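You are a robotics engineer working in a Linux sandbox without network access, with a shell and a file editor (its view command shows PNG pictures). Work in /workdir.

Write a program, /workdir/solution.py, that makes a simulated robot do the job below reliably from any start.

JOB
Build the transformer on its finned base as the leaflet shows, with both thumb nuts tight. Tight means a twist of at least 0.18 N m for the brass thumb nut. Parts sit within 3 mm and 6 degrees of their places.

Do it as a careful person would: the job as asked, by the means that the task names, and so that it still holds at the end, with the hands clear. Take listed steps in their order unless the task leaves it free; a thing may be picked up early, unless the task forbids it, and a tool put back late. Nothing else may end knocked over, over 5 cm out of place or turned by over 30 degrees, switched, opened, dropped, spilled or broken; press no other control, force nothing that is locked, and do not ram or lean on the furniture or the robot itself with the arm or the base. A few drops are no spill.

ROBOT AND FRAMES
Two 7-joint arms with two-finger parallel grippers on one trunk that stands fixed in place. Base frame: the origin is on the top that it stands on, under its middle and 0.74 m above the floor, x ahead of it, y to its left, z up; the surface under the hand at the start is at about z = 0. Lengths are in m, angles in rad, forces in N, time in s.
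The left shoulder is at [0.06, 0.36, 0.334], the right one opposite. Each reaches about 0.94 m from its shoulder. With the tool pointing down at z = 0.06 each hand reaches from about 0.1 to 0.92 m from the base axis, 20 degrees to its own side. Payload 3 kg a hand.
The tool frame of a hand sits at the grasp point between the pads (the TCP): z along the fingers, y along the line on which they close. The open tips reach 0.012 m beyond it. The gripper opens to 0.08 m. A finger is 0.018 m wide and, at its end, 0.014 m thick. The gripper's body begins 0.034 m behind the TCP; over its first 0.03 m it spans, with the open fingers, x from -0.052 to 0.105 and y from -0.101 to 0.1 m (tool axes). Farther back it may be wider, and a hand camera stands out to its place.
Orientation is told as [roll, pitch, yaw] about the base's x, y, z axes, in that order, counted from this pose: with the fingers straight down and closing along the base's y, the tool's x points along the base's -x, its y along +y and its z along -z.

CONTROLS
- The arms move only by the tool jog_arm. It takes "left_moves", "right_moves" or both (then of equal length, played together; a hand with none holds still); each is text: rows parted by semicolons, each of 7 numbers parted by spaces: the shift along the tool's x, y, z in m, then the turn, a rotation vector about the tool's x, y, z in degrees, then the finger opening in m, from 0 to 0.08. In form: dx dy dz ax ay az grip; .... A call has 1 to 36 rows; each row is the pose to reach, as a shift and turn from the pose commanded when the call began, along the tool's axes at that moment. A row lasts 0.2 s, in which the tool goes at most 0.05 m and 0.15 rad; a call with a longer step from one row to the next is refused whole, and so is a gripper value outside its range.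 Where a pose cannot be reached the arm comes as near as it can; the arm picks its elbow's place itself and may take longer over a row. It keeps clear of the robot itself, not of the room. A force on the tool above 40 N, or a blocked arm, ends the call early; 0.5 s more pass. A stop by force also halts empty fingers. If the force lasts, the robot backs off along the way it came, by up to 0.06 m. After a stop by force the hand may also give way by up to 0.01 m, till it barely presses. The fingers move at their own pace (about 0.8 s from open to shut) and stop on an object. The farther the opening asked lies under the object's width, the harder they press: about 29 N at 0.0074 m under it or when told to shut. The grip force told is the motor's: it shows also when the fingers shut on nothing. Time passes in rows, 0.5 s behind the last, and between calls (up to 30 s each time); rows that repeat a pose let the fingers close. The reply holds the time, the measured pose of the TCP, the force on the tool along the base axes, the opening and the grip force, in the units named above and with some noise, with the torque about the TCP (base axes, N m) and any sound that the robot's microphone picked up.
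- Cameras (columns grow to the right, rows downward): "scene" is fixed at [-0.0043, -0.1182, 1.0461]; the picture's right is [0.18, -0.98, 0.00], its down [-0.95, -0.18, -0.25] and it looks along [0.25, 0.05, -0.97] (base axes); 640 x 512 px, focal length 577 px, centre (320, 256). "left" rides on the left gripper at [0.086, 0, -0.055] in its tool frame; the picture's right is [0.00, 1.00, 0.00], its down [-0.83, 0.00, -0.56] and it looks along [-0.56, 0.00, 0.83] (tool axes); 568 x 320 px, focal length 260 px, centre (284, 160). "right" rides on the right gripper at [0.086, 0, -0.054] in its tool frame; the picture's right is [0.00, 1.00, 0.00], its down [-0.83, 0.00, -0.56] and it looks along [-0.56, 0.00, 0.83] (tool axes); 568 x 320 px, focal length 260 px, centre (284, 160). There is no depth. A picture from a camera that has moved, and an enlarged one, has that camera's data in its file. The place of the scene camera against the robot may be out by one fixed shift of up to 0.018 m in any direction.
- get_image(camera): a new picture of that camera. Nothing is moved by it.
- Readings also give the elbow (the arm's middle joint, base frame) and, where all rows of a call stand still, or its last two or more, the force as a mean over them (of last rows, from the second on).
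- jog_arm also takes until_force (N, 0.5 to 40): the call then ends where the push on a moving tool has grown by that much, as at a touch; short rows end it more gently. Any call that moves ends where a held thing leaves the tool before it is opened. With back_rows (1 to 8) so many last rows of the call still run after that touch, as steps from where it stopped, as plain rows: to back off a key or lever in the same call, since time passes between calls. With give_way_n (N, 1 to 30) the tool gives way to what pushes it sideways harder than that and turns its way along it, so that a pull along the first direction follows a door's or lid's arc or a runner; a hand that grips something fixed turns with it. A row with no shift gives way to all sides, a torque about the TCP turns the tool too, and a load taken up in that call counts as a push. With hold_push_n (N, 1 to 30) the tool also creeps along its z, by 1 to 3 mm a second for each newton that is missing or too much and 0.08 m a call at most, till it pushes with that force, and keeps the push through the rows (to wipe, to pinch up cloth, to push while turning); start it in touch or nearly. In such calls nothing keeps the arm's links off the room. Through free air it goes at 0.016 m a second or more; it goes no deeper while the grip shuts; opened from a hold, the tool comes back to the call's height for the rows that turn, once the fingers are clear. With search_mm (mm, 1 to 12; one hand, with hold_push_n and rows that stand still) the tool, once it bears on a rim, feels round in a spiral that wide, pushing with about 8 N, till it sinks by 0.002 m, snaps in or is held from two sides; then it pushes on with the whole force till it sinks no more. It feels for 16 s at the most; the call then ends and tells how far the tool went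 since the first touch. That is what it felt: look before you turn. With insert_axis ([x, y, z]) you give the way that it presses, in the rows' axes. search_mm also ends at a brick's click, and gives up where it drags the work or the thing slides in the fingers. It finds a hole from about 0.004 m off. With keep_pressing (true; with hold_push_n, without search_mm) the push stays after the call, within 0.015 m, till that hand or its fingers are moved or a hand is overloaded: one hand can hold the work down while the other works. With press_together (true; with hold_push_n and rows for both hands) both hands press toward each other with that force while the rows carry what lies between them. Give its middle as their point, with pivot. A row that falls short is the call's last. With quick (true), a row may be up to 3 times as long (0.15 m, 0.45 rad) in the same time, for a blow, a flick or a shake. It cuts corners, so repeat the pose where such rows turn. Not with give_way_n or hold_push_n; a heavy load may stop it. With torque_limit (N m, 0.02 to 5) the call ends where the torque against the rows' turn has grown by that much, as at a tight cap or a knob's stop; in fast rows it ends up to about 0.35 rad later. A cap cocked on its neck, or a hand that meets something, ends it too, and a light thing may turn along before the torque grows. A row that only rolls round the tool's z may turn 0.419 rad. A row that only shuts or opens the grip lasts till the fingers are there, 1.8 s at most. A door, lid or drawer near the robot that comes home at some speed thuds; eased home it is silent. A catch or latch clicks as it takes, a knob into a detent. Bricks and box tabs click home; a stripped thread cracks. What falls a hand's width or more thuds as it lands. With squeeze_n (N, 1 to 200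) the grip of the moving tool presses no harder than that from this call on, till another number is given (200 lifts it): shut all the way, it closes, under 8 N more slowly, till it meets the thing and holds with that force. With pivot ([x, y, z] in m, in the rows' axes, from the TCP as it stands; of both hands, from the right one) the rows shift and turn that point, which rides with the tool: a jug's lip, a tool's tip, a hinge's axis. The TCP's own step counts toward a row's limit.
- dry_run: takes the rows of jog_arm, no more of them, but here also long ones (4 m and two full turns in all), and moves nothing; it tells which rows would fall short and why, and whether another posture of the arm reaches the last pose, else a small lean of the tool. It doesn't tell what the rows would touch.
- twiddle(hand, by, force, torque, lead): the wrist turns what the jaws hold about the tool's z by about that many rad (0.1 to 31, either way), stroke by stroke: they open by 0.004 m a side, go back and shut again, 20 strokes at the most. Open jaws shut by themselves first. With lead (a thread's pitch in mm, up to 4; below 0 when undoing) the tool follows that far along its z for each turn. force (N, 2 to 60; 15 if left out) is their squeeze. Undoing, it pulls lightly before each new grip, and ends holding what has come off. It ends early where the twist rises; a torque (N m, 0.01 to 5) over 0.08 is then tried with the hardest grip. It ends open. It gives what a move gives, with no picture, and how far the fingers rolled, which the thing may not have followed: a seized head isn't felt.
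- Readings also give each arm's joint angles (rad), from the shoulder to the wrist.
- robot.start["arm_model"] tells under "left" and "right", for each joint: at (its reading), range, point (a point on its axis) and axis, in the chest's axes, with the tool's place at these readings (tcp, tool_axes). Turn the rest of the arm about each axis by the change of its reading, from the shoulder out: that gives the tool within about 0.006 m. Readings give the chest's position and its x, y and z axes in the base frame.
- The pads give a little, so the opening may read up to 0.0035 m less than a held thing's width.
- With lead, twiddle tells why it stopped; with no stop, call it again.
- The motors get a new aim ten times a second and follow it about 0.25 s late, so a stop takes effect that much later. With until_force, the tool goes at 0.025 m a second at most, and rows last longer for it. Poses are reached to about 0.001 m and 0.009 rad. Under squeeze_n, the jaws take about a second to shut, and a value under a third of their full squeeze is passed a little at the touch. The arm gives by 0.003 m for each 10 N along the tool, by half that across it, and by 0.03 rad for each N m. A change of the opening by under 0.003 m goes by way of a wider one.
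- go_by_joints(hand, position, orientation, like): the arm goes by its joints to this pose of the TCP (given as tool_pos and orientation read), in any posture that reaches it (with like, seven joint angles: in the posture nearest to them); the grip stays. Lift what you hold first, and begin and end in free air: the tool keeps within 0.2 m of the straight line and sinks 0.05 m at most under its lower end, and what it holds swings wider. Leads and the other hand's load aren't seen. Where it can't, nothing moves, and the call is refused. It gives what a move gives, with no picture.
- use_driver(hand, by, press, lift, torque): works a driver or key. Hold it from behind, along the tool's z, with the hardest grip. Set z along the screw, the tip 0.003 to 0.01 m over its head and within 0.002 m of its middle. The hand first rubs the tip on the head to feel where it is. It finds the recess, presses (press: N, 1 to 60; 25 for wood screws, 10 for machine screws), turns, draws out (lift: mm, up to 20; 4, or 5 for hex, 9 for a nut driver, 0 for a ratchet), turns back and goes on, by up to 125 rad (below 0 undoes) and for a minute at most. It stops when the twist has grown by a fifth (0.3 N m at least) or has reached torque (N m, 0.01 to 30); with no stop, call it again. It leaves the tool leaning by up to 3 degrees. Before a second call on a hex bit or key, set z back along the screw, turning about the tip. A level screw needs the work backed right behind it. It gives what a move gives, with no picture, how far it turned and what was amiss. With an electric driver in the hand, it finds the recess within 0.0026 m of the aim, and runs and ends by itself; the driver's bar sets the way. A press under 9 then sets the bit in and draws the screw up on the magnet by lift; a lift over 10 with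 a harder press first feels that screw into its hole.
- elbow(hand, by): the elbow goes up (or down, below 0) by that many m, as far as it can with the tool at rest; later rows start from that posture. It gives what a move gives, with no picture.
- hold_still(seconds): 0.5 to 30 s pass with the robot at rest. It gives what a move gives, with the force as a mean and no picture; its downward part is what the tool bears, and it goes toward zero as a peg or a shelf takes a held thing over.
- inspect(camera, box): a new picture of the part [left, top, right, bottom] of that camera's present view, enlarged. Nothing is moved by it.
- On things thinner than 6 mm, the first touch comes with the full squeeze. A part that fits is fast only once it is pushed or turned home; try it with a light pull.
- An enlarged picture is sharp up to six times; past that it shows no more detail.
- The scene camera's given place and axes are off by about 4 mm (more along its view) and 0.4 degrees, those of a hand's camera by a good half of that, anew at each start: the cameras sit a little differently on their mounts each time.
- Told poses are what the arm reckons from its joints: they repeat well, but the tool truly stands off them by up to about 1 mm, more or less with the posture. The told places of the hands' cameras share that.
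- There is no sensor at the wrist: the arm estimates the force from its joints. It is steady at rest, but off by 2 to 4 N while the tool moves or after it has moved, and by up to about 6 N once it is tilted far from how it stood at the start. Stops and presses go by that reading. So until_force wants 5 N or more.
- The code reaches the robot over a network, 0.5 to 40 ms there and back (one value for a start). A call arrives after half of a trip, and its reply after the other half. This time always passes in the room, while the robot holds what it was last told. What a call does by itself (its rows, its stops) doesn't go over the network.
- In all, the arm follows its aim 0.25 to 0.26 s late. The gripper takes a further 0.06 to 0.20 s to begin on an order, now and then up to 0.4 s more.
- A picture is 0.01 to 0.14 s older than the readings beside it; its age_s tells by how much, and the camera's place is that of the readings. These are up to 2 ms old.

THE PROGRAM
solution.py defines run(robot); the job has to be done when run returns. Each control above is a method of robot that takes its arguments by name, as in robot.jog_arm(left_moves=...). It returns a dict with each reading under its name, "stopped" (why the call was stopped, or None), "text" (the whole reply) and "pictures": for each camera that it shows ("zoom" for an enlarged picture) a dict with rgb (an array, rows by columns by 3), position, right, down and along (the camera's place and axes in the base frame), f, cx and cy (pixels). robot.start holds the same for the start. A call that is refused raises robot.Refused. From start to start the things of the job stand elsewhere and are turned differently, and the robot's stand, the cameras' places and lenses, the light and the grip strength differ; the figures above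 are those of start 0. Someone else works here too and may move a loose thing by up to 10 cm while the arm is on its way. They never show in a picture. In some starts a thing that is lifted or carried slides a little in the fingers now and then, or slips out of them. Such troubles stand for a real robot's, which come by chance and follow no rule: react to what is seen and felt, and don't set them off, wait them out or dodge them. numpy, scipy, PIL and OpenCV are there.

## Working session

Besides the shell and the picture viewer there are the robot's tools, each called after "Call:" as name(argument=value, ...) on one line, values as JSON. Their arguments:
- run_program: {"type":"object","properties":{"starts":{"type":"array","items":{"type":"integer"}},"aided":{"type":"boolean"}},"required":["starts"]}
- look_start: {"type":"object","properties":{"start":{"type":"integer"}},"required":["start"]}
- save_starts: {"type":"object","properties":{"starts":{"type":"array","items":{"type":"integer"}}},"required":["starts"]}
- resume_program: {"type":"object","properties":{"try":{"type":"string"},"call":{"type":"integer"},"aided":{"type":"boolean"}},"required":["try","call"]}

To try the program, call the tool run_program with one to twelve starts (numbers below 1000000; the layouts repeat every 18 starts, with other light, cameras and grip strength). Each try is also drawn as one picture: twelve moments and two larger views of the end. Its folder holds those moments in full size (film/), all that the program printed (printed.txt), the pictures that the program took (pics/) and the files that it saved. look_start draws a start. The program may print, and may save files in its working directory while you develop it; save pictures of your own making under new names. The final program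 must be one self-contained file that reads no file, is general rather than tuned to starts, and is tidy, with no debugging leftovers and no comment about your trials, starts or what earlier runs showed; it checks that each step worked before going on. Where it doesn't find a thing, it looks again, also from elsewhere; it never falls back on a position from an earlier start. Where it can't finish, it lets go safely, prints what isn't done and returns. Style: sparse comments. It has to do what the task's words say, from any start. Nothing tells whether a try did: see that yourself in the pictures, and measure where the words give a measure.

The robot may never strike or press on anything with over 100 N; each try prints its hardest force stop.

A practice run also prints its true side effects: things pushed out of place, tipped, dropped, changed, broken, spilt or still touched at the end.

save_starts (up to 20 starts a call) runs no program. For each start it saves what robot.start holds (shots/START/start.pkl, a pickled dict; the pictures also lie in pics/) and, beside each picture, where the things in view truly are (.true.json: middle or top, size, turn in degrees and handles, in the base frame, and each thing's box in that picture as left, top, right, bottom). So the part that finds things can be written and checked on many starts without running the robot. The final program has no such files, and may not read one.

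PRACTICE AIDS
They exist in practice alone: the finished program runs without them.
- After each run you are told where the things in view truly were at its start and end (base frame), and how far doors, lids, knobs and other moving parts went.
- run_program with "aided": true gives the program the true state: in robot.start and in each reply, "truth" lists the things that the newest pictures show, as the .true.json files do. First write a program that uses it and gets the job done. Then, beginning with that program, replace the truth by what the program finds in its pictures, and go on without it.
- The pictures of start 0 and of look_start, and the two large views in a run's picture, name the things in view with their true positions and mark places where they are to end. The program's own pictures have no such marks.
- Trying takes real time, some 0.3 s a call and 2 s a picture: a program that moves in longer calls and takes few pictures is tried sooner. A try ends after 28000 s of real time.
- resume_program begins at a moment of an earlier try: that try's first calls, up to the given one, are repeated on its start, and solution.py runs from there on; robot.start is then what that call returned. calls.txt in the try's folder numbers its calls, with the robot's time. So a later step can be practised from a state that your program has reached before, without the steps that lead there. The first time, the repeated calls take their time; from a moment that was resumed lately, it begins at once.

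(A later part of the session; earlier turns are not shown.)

```bash
cd /workdir && d=runs/041_start61; grep -n -B12 -A6 '!! .*fell short' $d/dev.txt | cut -c1-300 | head -30; echo ......; d=runs/041_start46;  awk '/plan upper core/{f=1} /plan clamp bar/{f=0} f' $d/dev.txt | cut -c1-290
```

```text
161-[162 201s] left jog_arm move<reach_for  p [429.7 299.9  45.8] err [-0.1 -0.3 -0.5|-0.4 -0.1 0.0] w 75.9 ff 0.1 F [-0.2  4.  -1.7] q [-0.53  0.38  0.43  2.55  0.86  0.75  0.42]  
162-[163 202s] left jog_arm feel_to<reach_for {'until_force': 8} p [426.7 288.9  33.6] err [0.1 0.5 0.5|0.3 0.3 0.1] w 75.9 ff 0.1 F [ 0.3  1.7 -1.7] q [-0.5   0.41  0.44  2.55  0.88  0.7   0.42]  
163-[163 202s] >> pick 
164-[164 204s] left jog_arm set_grip<grab {'squeeze_n': 200} p [426.7 289.   33.6] err [0.0 0.1 0.0|0.0 0.0 0.0] w 52.4 ff 20.7 F [ 0.3  1.4 -1.3] q [-0.5   0.41  0.44  2.55  0.88  0.7   0.42]  
165-[165 206s] left jog_arm pick<g  p [450.7 377.2 137.7] err [-0.6 0.5 -0.2|-0.0 -0.1 -0.0] w 52.4 ff 20.7 F [-0.4  2.  -2.1] q [-0.61  0.15  0.32  2.48  0.67  1.07  0.53]  
166-[166 206s]   fit#59 check_load yellow coil share 0.83 n 168 d [0.9 0.3 0.2|0.1 0.3 -0.2] 
167-[166 206s] >> lay_down 
168-[172 222s] left go_by_joints REFUSED it found no way there; nothing moved q [ 1.04  0.4   0.01  0.76 -0.87  1.85  1.92] like [ 1.23  1.1  -0.02  0.83 -0.51  1.34  1.89] from [511.1 -71.0 703.3|-146.4 35.2 -100.7] to [ 411.08 -339.1   156.13] [ -0.   -29.84  29.57]
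169-[173 224s] left jog_arm move<hop  p [ 510.9 -205.   538.7] err [-0.9 -0.3 0.9|-0.3 -0.1 -0.1] w 52.4 ff 20.9 F [ 1.6  0.9 -0.7] q [ 1.07  0.62  0.07  0.79 -0.79  1.69  1.93]  
170-[174 225s] left jog_arm move<hop  p [ 474.9 -295.8  350.6] err [-0.5 0.8 -0.1|0.2 0.4 -0.0] w 52.4 ff 20.7 F [ 0.4  0.3 -0.8] q [ 1.11  0.87  0.12  0.79 -0.72  1.54  1.92]  
171-[175 227s] left jog_arm move<hop  p [ 433.9 -324.3  223.6] err [22.8 14.8 67.5|-1.5 -3.2 2.7] w 52.4 ff 21.1 F [ 0.6  1.9 -0.8] q [ 0.93  1.05  0.59  0.87 -1.05  1.53  2.03]  SHORT
172-[176 229s] left jog_arm move<hop  p [ 433.9 -324.3  223.9] err [22.8 14.8 67.8|-1.5 -3.2 2.7] w 52.4 ff 21.9 F [ 0.5  1.3 -0.8] q [ 0.93  1.05  0.59  0.87 -1.05  1.53  2.03]  SHORT
173:[176 229s] !! lay_down the left arm fell short
174:[176 229s] !! pick the left arm fell short
175-[176 229s] >> recover yellow coil 
176-[177 229s] >> lay_down 
177-[183 240s]   fit#60 check_load yellow coil share 0.79 n 169 d [0.0 0.1 -0.1|0.4 0.0 0.1] 
178-[184 242s] left jog_arm move<lay_down  p [441.9 404.6  47.2] err [0.1 -0.6 0.6|-0.0 0.1 -0.1] w 52.4 ff 21.6 F [-0.1  2.2 -1.2] q [-0.41  0.39  0.08  2.43  0.73  0.94  0.35]  
179-[185 244s] left jog_arm lay_down<g {'until_force': 6} p [441.9 404.6  33.7] err [0.0 0.0 1.1|0.0 -0.1 -0.0] w 52.4 ff 21.2 F [0.1 1.5 1.5] q [-0.41  0.43  0.08  2.42  0.74  0.92  0.33]  
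180-[186 246s] left jog_arm set_grip<let_go  p [442.1 404.7  32.5] err [0.2 0.1 -1.2|0.0 0.0 0.0] w 66.4 ff 0.0 F [ 0.2  2.6 -0.7] q [-0.41  0.44  0.08  2.42  0.74  0.91  0.33]  
......
[207 270s] >> plan upper core
[207 270s] << plan ('right', '[81.3 11.9 0.0|-0.0 0.0 102.1]', 'tool', '[85.0 41.2 50.3|0.0 45.8 30.0]', 0.14, 1.66, 'least', 0.15, array([0.09, 0.09, 0.  ]), None) cpu 6.4
[207 270s] >> reach_for 
[212 283s]   recognise#80 core [81. 12. 16.] [81.2 12.2 -0.6|0.1 0.1 102.0]
[212 283s]   fit#81 refit core share 0.82 n 292 d [0.3 0.1 -0.6|0.1 0.1 -0.1] 
[213 285s] right jog_arm move<reach_for  p [106.   54.   74.5] err [-0.7 0.0 -0.2|0.1 -0.2 -0.1] w 0.0 ff 17.6 F [-0.2 -0.5  1.7] q [0.73 0.5  0.52 2.26 0.31 1.08 0.52]  
[214 285s]   fit#82 refit core share 0.96 n 117 d [-0.7 0.2 -0.2|-0.1 -0.0 0.0] 
[215 287s] right jog_arm move<reach_for  p [97.3 47.1 63.1] err [1.3 -0.1 0.2|-0.1 0.1 0.3] w 0.0 ff 17.8 F [0.9 1.8 1. ] q [0.74 0.52 0.52 2.28 0.31 1.05 0.51]  
[216 288s] right jog_arm feel_to<reach_for {'until_force': 8} p [84.4 41.2 50. ] err [-0.4 0.5 -0.3|-0.1 0.1 -0.1] w 0.0 ff 16.9 F [0.8 1.3 0.2] q [0.75 0.54 0.53 2.31 0.32 0.99 0.51]  
[216 288s] >> drag 
[217 290s] right jog_arm drag<g {'until_force': 5} p [84.5 41.3 47.7] err [0.1 0.1 6.7|-0.0 0.0 -0.1] w 0.0 ff 17.4 F [0.4 1.  0.4] q [0.75 0.55 0.53 2.3  0.32 0.99 0.51] stopped in row 5 (right hand): the force on the tool changed by as much as was asked; the commanded pose now l 
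[218 291s] right jog_arm drag<g  p [84.9 41.5 47.6] err [0.4 0.2 1.9|0.1 0.0 0.0] w 0.0 ff 17.6 F [0.  1.3 7.1] q [0.75 0.55 0.53 2.3  0.32 0.99 0.51]  
[219 297s] right jog_arm drag<g {'until_force': 18} p [176.3 132.4  44.4] err [-0.1 -0.8 -1.3|0.0 0.0 0.0] w 0.0 ff 17.0 F [0.7 0.2 0.2] q [0.78 0.77 0.43 1.85 0.19 1.23 0.56]  
[220 298s] right jog_arm drag<g  p [176.4 132.9  56.3] err [0.1 0.5 -0.1|0.1 0.0 -0.1] w 0.0 ff 17.5 F [ 1.9  0.5 -0.1] q [0.78 0.74 0.43 1.86 0.2  1.25 0.56]  
[221 300s] right jog_arm drag<g  p [207.2 150.5  91.5] err [-0.5 -0.2 0.5|0.2 -0.5 0.1] w 60.5 ff 0.1 F [ 0.8  1.3 -0.5] q [0.77 0.73 0.43 1.75 0.18 1.36 0.57]  
[222 300s]   recognise#83 core [173. 103.  16.] None
[222 300s]   fit#84 refit core share 0.09 n 244 d [-3.5 0.9 -0.0|0.0 0.0 0.8] 
[224 300s]   recognise#85 core [95. 31. 30.] [80.7 11.6 0.5|0.1 0.0 102.0]
[224 300s] !! drag the core is not where it was
[224 300s] >> recover upper core 
[225 302s] right jog_arm set_grip<recover  p [207.1 150.6  91.4] err [-0.1 0.1 -0.1|0.0 0.0 0.0] w 72.4 ff 0.0 F [ 0.6  1.  -0.4] q [0.77 0.73 0.43 1.75 0.18 1.36 0.57]  
[226 303s] right jog_arm recover<g  p [249.6 174.8 153.3] err [0.2 -0.0 0.3|-0.1 0.3 -0.1] w 72.4 ff 0.1 F [-0.5  0.3  0.7] q [0.75 0.74 0.42 1.55 0.17 1.57 0.59]  
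[227 303s] >> plan upper core
[227 303s] << plan ('right', '[80.7 11.6 0.0|-0.0 -0.0 102.0]', 'tool', '[83.2 42.0 50.3|0.0 45.8 60.0]', 0.06, 1.31, 'least', 0.15, array([0.07, 0.03, 0.  ]), None) cpu 6.4
[227 303s] >> reach_for 
[230 311s]   recognise#86 core [81. 12. 16.] [81.2 11.5 -0.3|0.0 0.1 102.0]
[230 311s]   fit#87 refit core share 0.81 n 222 d [-0.2 -0.4 -0.3|0.0 0.1 -0.1] 
[231 313s] right jog_arm move<reach_for  p [96.2 63.6 75.5] err [-0.0 -0.1 0.8|0.2 0.2 -0.1] w 0.0 ff 18.1 F [ 1.6 -0.7  0.3] q [0.91 0.58 0.48 2.08 0.01 1.29 0.37]  
[232 313s]   fit#88 refit core share 0.85 n 117 d [-0.0 0.1 0.1|-0.1 -0.0 0.1] 
[233 314s] right jog_arm move<reach_for  p [90.  53.2 62.3] err [0.0 0.1 -0.6|-0.2 -0.1 0.3] w 0.0 ff 17.8 F [ 0.8 -0.8  0.7] q [0.91 0.6  0.48 2.11 0.   1.26 0.38]  
[234 316s] right jog_arm feel_to<reach_for {'until_force': 8} p [83.7 41.9 50.1] err [0.2 0.0 -0.2|-0.2 -0.1 -0.2] w 0.0 ff 17.7 F [-0.5  0.   1.7] q [0.92 0.6  0.48 2.15 0.01 1.21 0.38]  
[234 316s] >> drag 
[235 317s] right jog_arm drag<g {'until_force': 5} p [83.7 42.1 47.7] err [0.0 0.2 6.6|0.0 0.1 -0.1] w 0.0 ff 18.2 F [-0.3 -0.1  2.2] q [0.92 0.61 0.48 2.15 0.   1.21 0.38] stopped in row 4 (right hand): the force on the tool changed by as much as was asked; the commanded pose now l 
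[236 318s] right jog_arm drag<g  p [83.5 42.8 47.7] err [-0.2 0.7 2.0|0.0 0.0 0.0] w 0.0 ff 17.7 F [ 0.  -0.3  8.9] q [0.92 0.61 0.48 2.14 0.   1.21 0.38]  
[237 322s] right jog_arm drag<g {'until_force': 18} p [157.5  71.7  44. ] err [-0.1 -1.0 -1.7|0.0 0.0 0.0] w 0.0 ff 17.7 F [-1.4 -0.7  0.2] q [ 0.89  0.7   0.41  1.96 -0.07  1.32  0.31]  
[238 324s] right jog_arm drag<g  p [157.1  72.3  55.9] err [-0.4 0.6 -0.1|-0.0 -0.1 0.1] w 0.0 ff 17.6 F [ 0.1  0.  -0.4] q [ 0.88  0.67  0.41  1.96 -0.06  1.34  0.31]  
[239 325s] right jog_arm drag<g  p [175.1 102.8  90.8] err [0.0 -0.6 0.2|0.5 0.1 0.1] w 59.5 ff 0.0 F [ 0.3 -0.4 -0.2] q [ 0.88  0.67  0.42  1.83 -0.06  1.46  0.31]  
[240 325s]   recognise#89 core [155.  41.  16.] None
[240 325s]   fit#90 refit core share 0.10 n 238 d [0.5 -3.0 0.0|0.0 0.0 4.9] 
[242 325s]   recognise#91 core [88. 17. 30.] [80.6 11.3 -0.8|0.1 0.1 102.1]
[242 325s] !! drag the core is not where it was
[242 325s] >> recover upper core 
[243 327s] right jog_arm set_grip<recover  p [175.1 102.7  90.7] err [0.0 -0.1 -0.1|-0.1 0.1 -0.0] w 71.5 ff 0.1 F [ 0.  -0.1 -0.3] q [ 0.88  0.67  0.42  1.83 -0.06  1.46  0.31]  
[244 328s] right jog_arm recover<g  p [200.4 145.6 152.5] err [0.4 0.2 -0.2|0.0 0.0 0.0] w 71.5 ff 0.1 F [ 1.3 -0.8  0.1] q [ 0.9   0.69  0.42  1.6  -0.05  1.67  0.31]  
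[245 328s] >> plan upper core
[245 328s] << plan ('right', '[80.6 11.3 0.0|0.0 0.0 102.1]', 'tool', '[81.3 38.8 50.4|0.0 31.5 60.0]', 0.14, 1.24, 'least', 0.15, array([0.07, 0.03, 0.  ]), None) cpu 6.3
[245 328s] >> reach_for 
[248 337s]   recognise#92 core [81. 11. 16.] [81.1 12.2 0.7|0.1 0.1 101.8]
[248 337s]   fit#93 refit core share 0.85 n 196 d [0.7 -0.7 0.7|0.1 0.1 -0.3] 
[249 339s] right jog_arm move<reach_for  p [91.3 55.  80.8] err [0.1 -0.5 0.5|-0.3 0.1 0.4] w 0.0 ff 17.0 F [0.9 0.5 0.3] q [ 0.39  0.66  1.    2.28 -0.39  1.07  0.68]  
[250 339s]   fit#94 refit core share 0.98 n 61 d [-0.7 -0.2 -0.5|-0.1 -0.0 0.2] 
[251 340s] right jog_arm move<reach_for  p [86.9 47.1 65.7] err [-0.1 -0.0 -0.1|0.2 -0.0 -0.3] w 0.0 ff 17.6 F [2.1 1.3 0.7] q [ 0.4   0.67  0.97  2.31 -0.41  1.02  0.7 ]  
[252 342s] right jog_arm feel_to<reach_for {'until_force': 8} p [82.4 39.3 50.7] err [0.1 0.3 0.3|-0.1 -0.1 0.1] w 0.0 ff 17.7 F [ 1.4  1.2 -1.8] q [ 0.43  0.69  0.94  2.33 -0.44  0.99  0.71]  
[252 342s] >> drag 
[253 343s] right jog_arm drag<g {'until_force': 5} p [82.7 39.5 47.7] err [0.3 0.2 6.0|0.0 0.0 0.0] w 0.0 ff 17.5 F [ 1.   1.2 -0.4] q [ 0.43  0.7   0.93  2.33 -0.45  0.98  0.71] stopped in row 6 (right hand): the force on the tool changed by as much as was asked; the commanded pose now l 
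[254 344s] right jog_arm drag<g  p [82.9 39.7 47.6] err [0.2 0.2 1.9|-0.0 -0.0 0.0] w 0.0 ff 18.0 F [ 1.  -0.7  8.6] q [ 0.44  0.7   0.93  2.33 -0.45  0.98  0.71]  
[255 348s] right jog_arm drag<g {'until_force': 18} p [155.9  68.9  44.2] err [-0.7 -1.2 -1.5|0.0 0.0 0.0] w 0.0 ff 16.9 F [-0.8  0.4  0. ] q [ 0.43  0.75  0.85  2.16 -0.47  1.09  0.6 ]  
[256 350s] right jog_arm drag<g  p [156.4  69.1  55.8] err [0.5 0.2 -0.4|0.0 0.0 0.0] w 0.0 ff 17.9 F [ 0.6  0.7 -1. ] q [ 0.42  0.72  0.87  2.17 -0.45  1.1   0.59]  
[257 351s] right jog_arm drag<g  p [169.2  91.9  98.2] err [-0.2 0.1 -0.2|0.2 -0.0 -0.1] w 60.3 ff 0.0 F [ 0.1 -0.1 -0.4] q [ 0.39  0.69  0.93  2.09 -0.41  1.22  0.56]  
[258 351s]   recognise#95 core [155.  41.  16.] None
[258 351s]   fit#96 refit core share 0.19 n 157 d [-2.4 1.1 -0.0|0.0 -0.0 -5.3] 
[260 351s]   recognise#97 core [113.  25.  30.] [97.3 18.0 12.8|90.0 0.1 113.4]
[260 351s] !! drag the core is not where it was
[260 351s] >> recover upper core 
[261 353s] right jog_arm set_grip<recover  p [169.1  91.9  98.1] err [-0.1 0.0 -0.1|0.0 0.0 0.0] w 72.3 ff 0.1 F [ 0.1 -0.6 -0.2] q [ 0.39  0.69  0.93  2.09 -0.41  1.22  0.56]  
[262 354s] right jog_arm recover<g  p [185.7 119.7 162.7] err [0.7 0.2 0.1|0.0 0.0 0.0] w 72.3 ff 0.0 F [ 0.1 -0.6  0. ] q [ 0.39  0.63  0.98  1.96 -0.33  1.38  0.52]  
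[263 354s] >> plan upper core
[263 354s] << plan ('right', '[97.3 18.0 13.5|90.0 -0.0 113.4]', 'tool', '[116.8 26.5 30.9|-0.0 -34.4 -156.6]', 0.14, 0.59, 'least', 0.4, None, ('[273.5 214.9 13.5|90.0 -0.0 23.4]', 'tool', '[282.0 195.4 30.9|-0.0 -34.4 113.4]')) cpu 2.1
[263 354s] >> reach_for 
[267 362s]   recognise#98 core [112.  24.  14.] None
[267 362s]   fit#99 refit core share 0.87 n 268 d [-0.7 -0.6 -0.5|-0.0 -0.1 -0.1] 
[268 364s] right jog_arm move<reach_for  p [133.9  33.1  59.9] err [-0.9 -0.3 0.1|0.0 -0.1 0.1] w 80.0 ff 0.0 F [-0.4  1.3  0.1] q [-0.05  0.93  1.13  2.41 -0.58  0.9  -1.95]  
[269 364s]   fit#100 refit core share 0.97 n 265 d [-0.0 -0.5 -0.0|-0.2 0.1 -0.1] 
[270 365s] right jog_arm move<reach_for  p [127.1  29.4  46.2] err [1.2 -0.2 0.4|0.0 -0.1 0.0] w 80.0 ff 0.1 F [-0.3  0.7  0.3] q [-0.02  0.94  1.09  2.42 -0.6   0.87 -1.94]  
[271 366s] right jog_arm feel_to<reach_for {'until_force': 8} p [116.3  25.2  30.4] err [-0.3 -0.4 -0.5|0.0 -0.1 0.0] w 80.0 ff 0.0 F [0.6 0.4 0.6] q [ 0.02  0.95  1.05  2.43 -0.63  0.82 -1.92]  
[271 366s] >> pick 
[272 368s] right jog_arm set_grip<grab {'squeeze_n': 200} p [116.4  25.6  30.4] err [0.1 0.4 0.0|-0.2 0.2 -0.4] w 64.9 ff 25.0 F [0.6 0.1 0.7] q [ 0.02  0.96  1.05  2.43 -0.62  0.82 -1.92]  
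[273 370s] right jog_arm pick<g  p [185.6  55.5 147.3] err [-0.8 0.0 0.6|-0.1 0.1 0.0] w 64.9 ff 24.8 F [ 0.5  0.2 -2.1] q [-0.19  0.87  1.33  2.29 -0.44  1.15 -2.02]  
[274 370s]   fit#101 check_load core share 0.95 n 177 d [-0.4 -0.6 0.2|-0.3 0.2 -0.1] 
[274 370s] >> lay_down 
[279 377s]   fit#102 check_load core share 0.97 n 177 d [-0.0 -0.0 -0.0|0.1 -0.0 -0.0] 
[280 379s] right jog_arm move<lay_down  p [281.6 196.6  42.8] err [-0.4 0.5 -0.1|-0.1 0.2 0.3] w 64.9 ff 25.2 F [ 0.9  2.7 -2.2] q [ 0.69  0.68  0.53  2.09  1.21  0.16 -2.1 ]  
[281 381s] right jog_arm lay_down<g {'until_force': 6} p [282.1 196.7  31. ] err [0.5 0.1 0.1|0.2 -0.5 -0.1] w 64.9 ff 24.9 F [0.7 4.7 0.3] q [ 0.68  0.72  0.55  2.07  1.23  0.13 -2.15]  
[282 382s] right jog_arm set_grip<let_go  p [282.2 196.5  30.9] err [0.1 -0.2 -0.1|0.0 0.1 0.0] w 78.9 ff 0.1 F [1.1 3.8 0.2] q [ 0.68  0.72  0.55  2.07  1.23  0.13 -2.15]  
[283 384s] right jog_arm lay_down<g  p [313.5 123.  156. ] err [0.3 -0.2 -0.0|-0.1 -0.0 -0.1] w 78.9 ff 0.0 F [ 0.   2.6 -0.4] q [ 0.55  0.25  0.51  2.36  1.1   0.4  -1.96]  
[284 384s]   recognise#103 core [280. 200.  14.] None
[284 384s]   fit#104 refit core share 0.97 n 268 d [0.4 -0.4 -0.6|-0.0 0.1 -0.0] 
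[284 384s] >> plan upper core
[284 384s] << plan ('right', '[273.6 215.6 13.5|90.0 -0.0 23.5]', 'tool', '[280.1 200.7 17.2|0.0 -25.8 -66.5]', 0.06, 1.27, 'least', 0.4, None, ('[318.7 253.0 34.5|168.5 0.0 23.5]', 'tool', '[321.5 246.7 19.3|-0.0 52.8 -66.5]')) cpu 1.4
[284 384s] >> reach_for 
[289 391s]   recognise#105 core [280. 201.  14.] [275.3 213.9 13.1|90.1 -0.1 23.3]
[289 391s]   fit#106 refit core share 0.91 n 205 d [0.9 -0.4 2.3|0.1 -0.2 0.1] 
[290 393s] right jog_arm move<reach_for  p [275.9 212.6  48.9] err [0.2 -0.4 0.2|0.1 -0.3 0.3] w 78.9 ff 0.0 F [-1.3 -0.7 -0.7] q [ 0.59  1.07  0.92  1.57 -1.05  1.45 -3.29]  
[291 393s]   fit#107 refit core share 0.98 n 186 d [0.1 -0.2 -0.1|0.1 0.2 0.2] 
[292 394s] right jog_arm move<reach_for  p [279.  206.1  33.7] err [0.3 -0.2 0.3|-0.0 0.1 0.2] w 78.9 ff 0.1 F [-0.1 -0.9 -1.1] q [ 0.58  1.09  0.9   1.58 -1.06  1.43 -3.29]  
[293 396s] right jog_arm feel_to<reach_for {'until_force': 8} p [281.4 199.7  17.7] err [-0.4 0.6 0.5|-0.0 0.1 0.2] w 78.9 ff 0.1 F [-1.5 -0.5 -1.3] q [ 0.58  1.11  0.88  1.59 -1.08  1.4  -3.28]  
[293 396s] >> pick 
[294 397s] right jog_arm set_grip<grab {'squeeze_n': 200} p [281.4 199.8  17.8] err [0.0 0.1 0.1|-0.0 0.0 -0.4] w 65.0 ff 24.9 F [-1.  -0.5 -1.5] q [ 0.58  1.11  0.88  1.59 -1.07  1.4  -3.27]  
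[295 399s] right jog_arm pick<g  p [272.  220.7  72.3] err [-0.3 -0.7 -0.1|-0.0 0.0 -0.1] w 65.0 ff 24.9 F [-0.4 -1.3 -2.7] q [ 0.61  1.05  0.93  1.54 -1.01  1.48 -3.3 ]  
[296 399s]   fit#108 check_load core share 0.98 n 90 d [0.5 -0.3 -0.1|1.8 -0.1 0.3] 
[296 399s] >> lay_down 
[301 408s]   fit#109 check_load core share 1.00 n 90 d [-0.1 0.0 0.1|1.1 0.0 0.0] 
[302 410s] right jog_arm move<lay_down  p [321.2 246.   32.9] err [-0.5 0.7 0.3|-0.1 0.1 -0.2] w 65.0 ff 25.4 F [ 0.2  3.4 -0.7] q [0.44 0.95 0.74 1.88 1.23 0.21 0.79]  
[303 412s] right jog_arm lay_down<g {'until_force': 6} p [322.5 246.2  19.4] err [1.3 0.2 0.7|0.1 0.2 0.0] w 65.0 ff 25.5 F [1.3 4.5 3.9] q [0.44 0.98 0.74 1.85 1.23 0.21 0.76]  
[304 413s] right jog_arm set_grip<let_go  p [322.4 246.1  18.3] err [-0.1 -0.1 -1.1|0.0 0.0 0.0] w 79.0 ff 0.0 F [2.4 2.6 3. ] q [0.44 0.99 0.74 1.85 1.23 0.21 0.76]  
[305 416s] right jog_arm lay_down<g  p [365.5 147.9 118.5] err [-0.4 -0.3 0.0|-0.0 -0.0 -0.1] w 79.0 ff 0.1 F [1.7 3.7 1.1] q [0.18 0.59 0.78 2.17 1.21 0.42 0.85]  
[306 416s]   recognise#110 core [320. 250.  16.] [322.6 246.3 31.3|180.0 0.0 23.4]
[306 416s]   fit#111 refit core share 0.81 n 203 d [0.9 4.4 1.2|-0.0 -0.0 0.2] 
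[306 416s] >> plan upper core
[306 416s] << plan ('right', '[322.6 246.3 32.5|-180.0 -0.0 23.4]', 'tool', '[322.6 246.3 34.0|0.0 -0.0 23.4]', 0.14, 3.51, 'least', 0.4, None, None) cpu 0.1
[306 416s] >> reach_for 
[310 420s]   recognise#112 core [323. 246.  16.] [322.4 246.1 31.4|-179.9 0.1 23.2]
[310 420s]   fit#113 refit core share 0.82 n 127 d [-0.2 0.1 0.6|0.1 -0.2 0.1] 
[311 422s] right jog_arm move<reach_for  p [322.7 246.5  68.4] err [0.3 0.3 -0.6|0.2 0.2 -0.0] w 51.0 ff 0.1 F [ 0.6 -0.6  1.4] q [ 0.98  0.71  0.2   1.76 -0.2   0.69  0.88]  
[312 422s]   fit#114 refit core share 1.00 n 133 d [0.2 -0.2 0.7|0.1 0.3 -0.1] 
[313 423s] right jog_arm move<reach_for  p [322.4 245.6  52.2] err [-0.2 -0.8 0.2|-0.3 -0.1 0.0] w 51.0 ff 0.0 F [0.4 0.4 1. ] q [ 0.99  0.75  0.19  1.75 -0.21  0.67  0.89]  
[314 425s] right jog_arm feel_to<reach_for {'until_force': 8} p [322.6 246.8  34. ] err [0.0 0.4 -0.0|-0.3 -0.1 0.0] w 51.0 ff 0.1 F [0.6 1.7 0.9] q [ 0.99  0.79  0.18  1.73 -0.22  0.65  0.89]  
[314 425s] >> pick 
[315 426s] right jog_arm set_grip<grab {'squeeze_n': 200} p [322.4 246.7  34.2] err [-0.2 -0.1 0.2|0.4 0.2 -0.1] w 26.8 ff 25.1 F [1.1 0.7 1.1] q [ 0.99  0.79  0.18  1.74 -0.22  0.64  0.89]  
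[316 428s] right jog_arm pick<g  p [322.2 246.5 174.1] err [-0.3 0.0 -0.1|-0.0 0.1 -0.1] w 26.8 ff 24.8 F [ 1.4  0.2 -2.9] q [ 0.95  0.53  0.24  1.76 -0.15  0.87  0.85]  
[317 428s]   fit#115 check_load core share 0.96 n 107 d [0.0 -0.3 1.0|-0.0 0.6 0.0] 
[317 428s] >> insert right upper core
[321 433s]   fit#116 refit base share 0.99 n 443 d [-0.2 -0.2 -1.6|0.0 0.0 -0.0] 
[322 433s]   fit#117 check_load core share 0.88 n 108 d [0.1 -0.0 -0.0|0.0 -0.1 -0.1] 
[323 435s] right jog_arm move<line_up  p [269.8 -26.7 123.3] err [0.2 -0.1 -0.5|0.0 -0.3 0.3] w 26.8 ff 25.1 F [-0.8  0.7 -3. ] q [ 0.81 -0.01  0.2   2.75 -0.03  0.4  -1.35]  
[324 435s]   fit#118 refit base share 0.94 n 375 d [0.0 0.3 -1.2|0.0 -0.0 0.0] 
[324 435s]   fit#119 check_load core share 0.71 n 91 d [-0.2 0.0 0.1|0.0 0.1 0.0] 
[325 437s] right jog_arm insert<g {'until_force': 6} p [269.3 -26.2 108.1] err [-0.3 0.2 0.4|0.1 -0.2 0.2] w 26.8 ff 25.0 F [ 0.3  1.4 -2.3] q [ 0.81  0.04  0.2   2.75 -0.06  0.36 -1.33]  
[326 440s] right jog_arm insert<g {'hold_push_n': np.float64(8.333333333333334), 'give_way_n': 2} p [269.8 -25.4  92.5] err [0.5 0.8 -15.6|0.2 0.5 -0.5] w 26.9 ff 25.2 F [0.3 0.9 6.9] q [ 0.8   0.1   0.19  2.74 -0.08  0.31 -1.31]  
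[327 440s]   fit#120 refit base share 0.98 n 321 d [0.1 -0.1 -0.7|0.1 -0.0 0.0] 
[327 440s]   fit#121 check_load core share 0.80 n 100 d [-0.1 0.0 0.3|-0.0 -0.6 0.1] 
[327 440s] LEFT [-0.54 -0.54 -0.48 -0.48 -0.84 -0.84 -0.77 -0.77]
[328 442s] right jog_arm set_grip<let_go  p [269.9 -25.3  92.6] err [0.1 0.1 0.1|-0.2 -0.1 -0.0] w 41.0 ff 0.0 F [ 1.   1.2 -0.8] q [ 0.8   0.1   0.19  2.74 -0.08  0.31 -1.31]  
[329 443s] right jog_arm move<set_in  p [269.2 -26.6 139.3] err [-0.7 -1.3 -3.3|0.1 0.1 0.0] w 40.8 ff 0.2 F [ 1.  -0.3  0.3] q [ 0.8  -0.07  0.22  2.75  0.02  0.46 -1.38]  
[329 443s] >> verify upper core
[330 443s]   fit#122 refit base share 0.96 n 586 d [0.2 0.0 -1.0|0.0 0.0 0.0] 
[330 443s]   fit#123 locate core share 0.92 n 131 d [0.7 1.1 -0.6|-0.2 -1.4 0.3] 
[331 445s] right jog_arm move<withdraw  p [269.9 -26.2 169.3] err [0.7 0.4 0.3|0.0 0.0 0.0] w 40.8 ff 0.1 F [ 1.6  1.4 -0.7] q [ 0.81 -0.15  0.21  2.74  0.05  0.56 -1.41]  
[331 445s] VERIFY [0.7 1.1 -0.6|-0.2 -1.4 0.3]
[331 445s] STATE state4 331
```

```bash
cd /workdir && for s in 57 61 71; do echo == $s; grep -A9 '>> drag' runs/041_start$s/dev.txt | cut -c1-220; grep 'array' runs/041_start$s/dev.txt | cut -c1-250; done
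```

```text
== 57
[111 192s] >> drag 
[112 195s] right jog_arm drag<g {'until_force': 5} p [137.1 235.7  31.3] err [-0.3 -0.5 5.6|0.2 0.1 0.1] w 0.0 ff 16.2 F [0.9 0.3 0.8] q [ 1.36  0.64  0.07  2.03  0.48  0.42 -1.63] stopped in row 6 (right hand): the forc
[113 196s] right jog_arm drag<g  p [137.2 235.8  31.2] err [0.1 0.1 1.9|0.0 0.0 0.0] w 0.0 ff 16.5 F [ 0.2 -1.8  6.1] q [ 1.36  0.64  0.07  2.03  0.48  0.42 -1.63]  
[114 200s] right jog_arm drag<g {'until_force': 18} p [211.5 267.3  31.6] err [0.5 1.0 2.3|0.0 -0.0 -0.0] w 0.0 ff 16.8 F [-0.5  0.8  8.6] q [ 1.26  0.73  0.04  1.84  0.42  0.54 -1.67]  
[115 202s] right jog_arm drag<g  p [210.8 266.4  39.4] err [-0.7 -0.9 -4.2|-0.0 0.0 0.0] w 0.0 ff 16.0 F [ 0.5  1.5 -1. ] q [ 1.26  0.72  0.04  1.85  0.41  0.55 -1.66]  
[116 203s] right jog_arm drag<g  p [221.3 260.3  87.8] err [-0.1 0.2 -0.1|0.2 -0.0 0.1] w 60.5 ff 0.0 F [ 0.5  0.3 -0.7] q [ 1.27  0.6   0.01  1.89  0.41  0.62 -1.66]  
[117 203s]   recognise#43 yellow coil [205. 288.   9.] [202.9 286.4 1.3|-0.1 -0.0 169.2]
[117 203s]   fit#44 refit yellow coil share 0.87 n 287 d [2.0 1.8 1.3|-0.1 -0.0 2.2] 
[117 203s] >> plan yellow coil
[117 203s] << plan ('right', '[202.9 286.4 0.0|0.0 0.0 169.2]', 'tool', '[216.1 283.8 14.5|0.0 0.0 169.2]', 0.1, 2.97, 'least', 0.4, None, None) cpu 0.0
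--
[238 366s] >> drag 
[239 368s] right jog_arm drag<g {'until_force': 5} p [334.   62.6  22.6] err [-0.1 -0.3 6.6|-0.1 0.1 -0.0] w 0.0 ff 12.9 F [0.8 1.1 0.4] q [ 0.51  0.56  0.4   2.31 -0.6   0.37  0.9 ] stopped in row 6 (right hand): the fo
[240 369s] right jog_arm drag<g  p [334.   62.6  22.6] err [0.0 0.0 2.0|0.0 0.0 0.0] w 0.0 ff 12.8 F [-0.4 -0.6  5.7] q [ 0.51  0.56  0.4   2.31 -0.6   0.37  0.9 ]  
[241 371s] right jog_arm drag<g {'until_force': 18} p [307.8  36.1  22.5] err [2.1 1.8 1.9|0.2 -0.2 -0.0] w 0.0 ff 13.4 F [2.8 4.8 8.8] q [ 0.53  0.49  0.37  2.43 -0.63  0.3   0.95]  
[242 373s] right jog_arm drag<g  p [305.9  34.1  30.5] err [-1.9 -2.0 -4.0|-0.2 0.1 -0.0] w 0.0 ff 12.6 F [-0.2  1.3 -1.5] q [ 0.51  0.47  0.4   2.45 -0.61  0.31  0.93]  
[243 374s] right jog_arm drag<g  p [306.   34.2  80.8] err [0.2 0.1 0.3|0.1 0.2 0.2] w 60.2 ff 0.0 F [ 0.9  1.8 -0.6] q [ 0.39  0.33  0.56  2.49 -0.44  0.4   0.8 ]  
[244 374s]   recognise#95 clamp bar [309. -11.   5.] [308.0 -11.3 1.5|-0.1 0.0 94.8]
[244 374s]   fit#96 refit clamp bar share 0.98 n 248 d [-0.3 0.6 1.5|-0.1 0.0 0.4] 
[244 374s] >> plan clamp bar
[244 374s] << plan ('right', '[308.0 -11.3 0.0|0.0 -0.0 94.8]', 'tool', '[308.0 -11.3 14.5|0.0 -0.0 94.8]', 0.14, 3.44, 'least', 0.4, None, None) cpu 0.0
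[80 96s] << plan ('right', '[130.0 256.0 0.0|-0.0 0.0 167.2]', 'tool', '[136.0 235.9 33.9|0.0 -14.3 150.0]', 0.14, 1.43, 'least', 0.15, array([0.07, 0.03, 0.  ]), None) cpu 19.8
[103 157s] << plan ('right', '[130.0 256.0 0.0|-0.0 0.0 167.2]', 'tool', '[136.0 235.9 33.9|0.0 -14.3 150.0]', 0.14, 1.43, 'least', 0.15, array([0.07, 0.03, 0.  ]), None) cpu 23.5
[230 353s] << plan ('right', '[335.2 15.6 0.0|-0.0 -0.0 94.7]', 'tool', '[335.0 63.0 25.0|0.0 0.0 30.0]', 0.14, 2.02, 'least', 0.15, array([-0.03, -0.03,  0.  ]), None) cpu 1.4
== 61
[265 372s] >> drag 
[266 374s] right jog_arm drag<g {'until_force': 5} p [ 26.6 116.4  42.3] err [0.1 0.2 6.1|0.0 0.0 0.0] w 0.0 ff 16.9 F [ 0.5 -2.3  0.8] q [0.89 0.6  0.6  2.24 0.17 0.74 0.8 ] stopped in row 7 (right hand): the force on t
[267 375s] right jog_arm drag<g  p [ 26.6 116.5  42.2] err [0.0 0.1 1.9|0.0 0.0 0.0] w 0.0 ff 16.6 F [-0.6 -3.5  6.6] q [0.89 0.6  0.6  2.24 0.17 0.74 0.8 ]  
[268 378s] right jog_arm drag<g {'until_force': 18} p [ 84.4 140.4  39.2] err [-62.3 -25.7 -1.1|0.0 0.0 0.0] w 0.0 ff 16.9 F [-1.3 -1.5  0.8] q [0.86 0.65 0.54 2.11 0.12 0.83 0.75]  SHORT
[269 380s] right jog_arm drag<g  p [ 84.5 141.2  51.2] err [0.1 0.8 0.0|0.0 0.0 0.0] w 0.0 ff 16.1 F [-0.9 -2.7 -0.4] q [0.85 0.62 0.55 2.12 0.13 0.85 0.75]  
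[270 381s] right jog_arm drag<g  p [ 84.5 140.8  50.9] err [-22.7 -13.2 -43.0|-0.4 0.1 0.0] w 60.5 ff 0.2 F [ 0.2 -1.8 -0.4] q [0.85 0.62 0.55 2.11 0.13 0.86 0.75]  SHORT
[271 381s]   recognise#89 blue coil [ 70. 133.  14.] [53.8 116.0 -0.1|-0.0 -0.0 61.6]
[271 381s] >> plan blue coil
[271 381s] << plan ('right', '[53.8 116.0 0.0|0.0 0.0 61.6]', 'tool', '[58.8 125.3 17.0|-0.0 -14.3 -118.4]', 0.1, 1.11, 'least', 0.4, None, ('[280.0 300.0 0.0|0.0 0.0 -73.4]', 'tool', '[283.0 289.9 17.0|-0.0 -14.3 106.6]
[271 381s] >> reach_for 
[254 343s] << plan ('right', '[12.4 108.7 0.0|0.0 -0.0 56.2]', 'tool', '[26.8 116.3 44.9|0.0 31.5 30.0]', 0.1, 1.2, 'least', 0.15, array([0.12, 0.05, 0.  ]), None) cpu 13.8
== 71
[200 277s] >> drag 
[201 278s] right jog_arm drag<g {'until_force': 5} p [ 164.3 -252.    24.9] err [0.2 0.2 6.9|0.0 0.0 0.0] w 0.0 ff 28.6 F [ 0.5 -0.5  1.2] q [0.45 0.27 0.21 2.9  0.07 0.77 0.07] stopped in row 5 (right hand): the force o
[202 280s] right jog_arm drag<g  p [ 164.6 -251.9   24.7] err [0.3 0.1 1.8|-0.1 0.1 -0.0] w 0.0 ff 28.4 F [ 0.1 -0.3  8.9] q [0.45 0.27 0.21 2.9  0.07 0.77 0.07]  
[203 285s] right jog_arm drag<g {'until_force': 18} p [ 164.8 -123.4   24.7] err [0.5 -1.4 1.8|-0.4 0.0 0.0] w 0.0 ff 28.6 F [ 1.4 -7.  12.2] q [0.56 0.4  0.36 2.63 0.21 0.9  0.24]  
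[204 287s] right jog_arm drag<g  p [ 163.9 -122.2   33.1] err [-0.9 1.2 -3.6|0.4 -0.0 -0.0] w 0.0 ff 28.5 F [ 0.1 -0.8  0.4] q [0.56 0.37 0.38 2.64 0.22 0.92 0.23]  
[205 288s] right jog_arm drag<g  p [ 195.  -104.7   68.5] err [0.0 -0.5 0.6|0.1 -0.1 -0.1] w 59.8 ff 0.1 F [0.7 0.5 0.2] q [0.53 0.29 0.37 2.56 0.21 1.06 0.23]  
[206 288s]   recognise#82 clamp bar [ 115. -121.    5.] [114.6 -131.0 -0.2|0.0 -0.1 172.9]
[206 288s]   fit#83 refit clamp bar share 0.50 n 253 d [-0.6 6.1 -0.2|0.0 0.0 6.1] 
[206 288s] >> plan clamp bar
[206 288s] << plan ('left', '[114.9 -127.5 0.0|-0.0 -0.0 177.2]', 'tool', '[114.9 -127.5 14.5|-0.0 -0.0 177.2]', 0.14, 2.89, 'least', 0.4, None, None) cpu 0.1
[191 252s] << plan ('right', '[110.6 -250.1 0.0|-0.0 0.0 171.1]', 'tool', '[160.0 -251.8 27.8|-0.0 45.8 30.0]', 0.14, 1.55, 'least', 0.15, array([0.  , 0.13, 0.  ]), None) cpu 13.5
```

```bash
cd /workdir && grep -n "" runs/041_start61/dev.txt | sed -n '/254 343s\] << plan/,/>> drag/p' | cut -c1-260; sed -n 255,272p runs/041_start61/calls.txt | cut -c1-420; grep -n "^GO left" runs/041_start61/go.txt | tail -30
```

```text
256:[254 343s] << plan ('right', '[12.4 108.7 0.0|0.0 -0.0 56.2]', 'tool', '[26.8 116.3 44.9|0.0 31.5 30.0]', 0.1, 1.2, 'least', 0.15, array([0.12, 0.05, 0.  ]), None) cpu 13.8
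257:[254 343s] >> reach_for 
258:[261 367s]   recognise#86 blue coil [ 12. 109.  14.] [12.4 108.8 -0.3|-0.0 0.1 56.1]
259:[261 367s]   fit#87 refit blue coil share 1.00 n 192 d [0.1 0.1 -0.3|-0.0 0.1 -0.0] 
260:[262 369s] right jog_arm move<reach_for  p [ 43.2 124.8  74.6] err [0.6 -0.8 -0.2|0.1 0.1 0.2] w 0.0 ff 17.1 F [-1.  -0.5  0.5] q [0.85 0.53 0.62 2.21 0.18 0.83 0.78]  
261:[263 369s]   fit#88 refit blue coil share 1.00 n 180 d [-0.0 -0.1 -0.1|-0.0 -0.0 -0.0] 
262:[264 370s] right jog_arm move<reach_for  p [ 35.3 121.6  60.1] err [0.4 0.5 -0.2|0.2 -0.0 -0.2] w 0.0 ff 16.9 F [-0.2 -1.6  1.1] q [0.87 0.56 0.61 2.23 0.18 0.79 0.79]  
263:[265 372s] right jog_arm feel_to<reach_for {'until_force': 8} p [ 26.5 116.2  45.2] err [-0.3 -0.2 0.3|0.2 -0.0 -0.2] w 0.0 ff 16.7 F [ 0.  -1.9  2.1] q [0.89 0.59 0.61 2.24 0.17 0.74 0.8 ]  
264:[265 372s] >> drag 
255 359.4 s go_by_joints
256 360.5 s go_by_joints
257 363.4 s go_by_joints
258 365.4 s go_by_joints
259 367.1 s go_by_joints
260 367.1 s get_image
261 367.2 s inspect
262 368.9 s jog_arm
263 368.9 s inspect
264 370.1 s jog_arm
265 371.8 s jog_arm
266 373.6 s jog_arm
267 374.8 s jog_arm
268 378.1 s jog_arm
269 379.6 s jog_arm
270 380.8 s jog_arm
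271 380.8 s inspect
272 384.4 s go_by_joints
84:GO left -1.57 -0.3 0.0 2.05 0.0 1.6 0.0 | 0.05 0.0 -0.04 -0.0 -0.01 0.0 0.01
87:GO left -2.0 -0.25 -0.15 2.05 -0.0 1.61 -0.05 | 0.05 -0.0 -0.05 0.0 -0.0 -0.0 0.01
88:GO left -2.7 -0.3 0.0 2.05 0.0 1.6 0.0 | 0.09 -0.0 -0.08 0.0 -0.02 0.0 0.02
93:GO left -2.0 -0.3 0.0 2.05 0.0 1.6 0.0 | 0.06 -0.0 -0.05 0.0 -0.01 -0.0 0.01
99:GO left -1.71 -0.32 0.48 2.26 -0.08 1.54 -0.24 | -0.03 -0.01 0.02 0.0 0.01 -0.01 -0.01
100:GO left -1.49 -0.35 1.02 2.47 -0.15 1.47 -0.49 | 0.07 0.03 -0.06 0.0 -0.03 0.01 0.03
101:GO left -1.27 -0.37 1.56 2.68 -0.22 1.41 -0.74 | 0.01 0.04 -0.01 -0.0 -0.03 0.01 0.03
102:GO left -0.68 -0.02 1.54 2.58 -0.4 1.07 -1.2 | -0.03 0.03 0.03 -0.0 -0.03 0.01 0.02
103:GO left -0.1 0.34 1.44 2.51 -0.57 0.67 -1.62 | 0.0 0.01 -0.0 -0.0 -0.02 0.01 0.02
104:GO left 0.11 0.07 1.07 2.54 -0.11 0.58 -0.59 | 0.01 -0.0 -0.01 -0.0 0.01 0.0 -0.0
105:GO left 0.67 0.04 0.46 2.52 -0.04 0.59 0.49 | -0.06 0.0 0.06 -0.0 -0.01 0.0 0.0
106:GO left 1.25 0.02 -0.17 2.51 0.01 0.61 1.57 | -0.15 -0.0 0.15 0.0 -0.0 -0.0 -0.0
107:GO left 0.57 -0.19 0.15 2.4 -0.02 0.87 1.04 | -0.01 0.0 0.0 -0.0 0.0 0.0 0.0
108:GO left -0.08 -0.4 0.42 2.28 -0.01 1.14 0.47 | 0.01 0.0 -0.01 -0.0 -0.0 0.0 0.0
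109:GO left -0.69 -0.35 0.21 2.17 -0.01 1.37 0.24 | 0.03 0.0 -0.02 0.0 -0.01 -0.0 0.01
110:GO left -1.3 -0.3 0.0 2.05 0.0 1.6 0.0 | 0.04 -0.0 -0.04 0.0 -0.01 -0.0 0.01
116:GO left -2.0 -0.3 0.0 2.05 0.0 1.6 0.0 | 0.06 0.0 -0.05 0.0 -0.01 0.0 0.01
123:GO left -1.21 -0.47 0.2 2.11 -0.1 1.36 0.11 | 0.04 0.0 -0.03 -0.0 -0.02 0.01 0.01
124:GO left -0.48 -0.64 0.45 2.17 -0.19 1.13 0.21 | 0.02 0.0 -0.01 0.0 -0.01 -0.0 0.01
125:GO left 0.2 -0.17 0.57 2.23 -0.25 0.89 0.33 | 0.0 -0.0 0.0 0.0 -0.01 0.0 0.01
126:GO left 0.88 0.29 0.7 2.28 -0.31 0.65 0.45 | -0.0 0.0 0.0 -0.0 -0.0 0.01 0.0
127:GO left 0.41 0.05 0.65 2.51 -0.06 0.59 1.33 | 0.05 0.0 -0.05 -0.0 0.01 0.0 -0.01
128:GO left -0.04 -0.27 0.6 2.39 -0.02 0.86 0.97 | 0.02 0.0 -0.02 0.0 -0.01 -0.0 0.01
129:GO left -0.46 -0.6 0.52 2.27 -0.02 1.11 0.64 | 0.0 -0.0 -0.0 0.0 0.0 0.0 -0.0
130:GO left -0.88 -0.45 0.26 2.16 -0.01 1.36 0.32 | 0.04 0.0 -0.03 0.0 -0.01 -0.0 0.01
131:GO left -1.3 -0.3 0.0 2.05 0.0 1.6 0.0 | 0.05 0.0 -0.04 -0.0 -0.01 0.0 0.01
137:GO left -2.0 -0.3 0.0 2.05 0.0 1.6 0.0 | 0.07 -0.0 -0.06 0.0 -0.01 -0.01 0.01
150:GO left -2.14 -0.3 0.0 2.05 0.0 1.6 0.0 | 0.06 -0.0 -0.06 0.0 -0.01 -0.0 0.01
168:GO left -1.85 -0.3 0.0 2.05 0.0 1.6 0.0 | -0.05 0.0 0.04 -0.0 0.01 0.0 -0.01
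175:GO left -1.3 -0.3 0.0 2.05 0.0 1.6 0.0 | 0.04 0.0 -0.04 -0.0 -0.01 0.0 0.01
```

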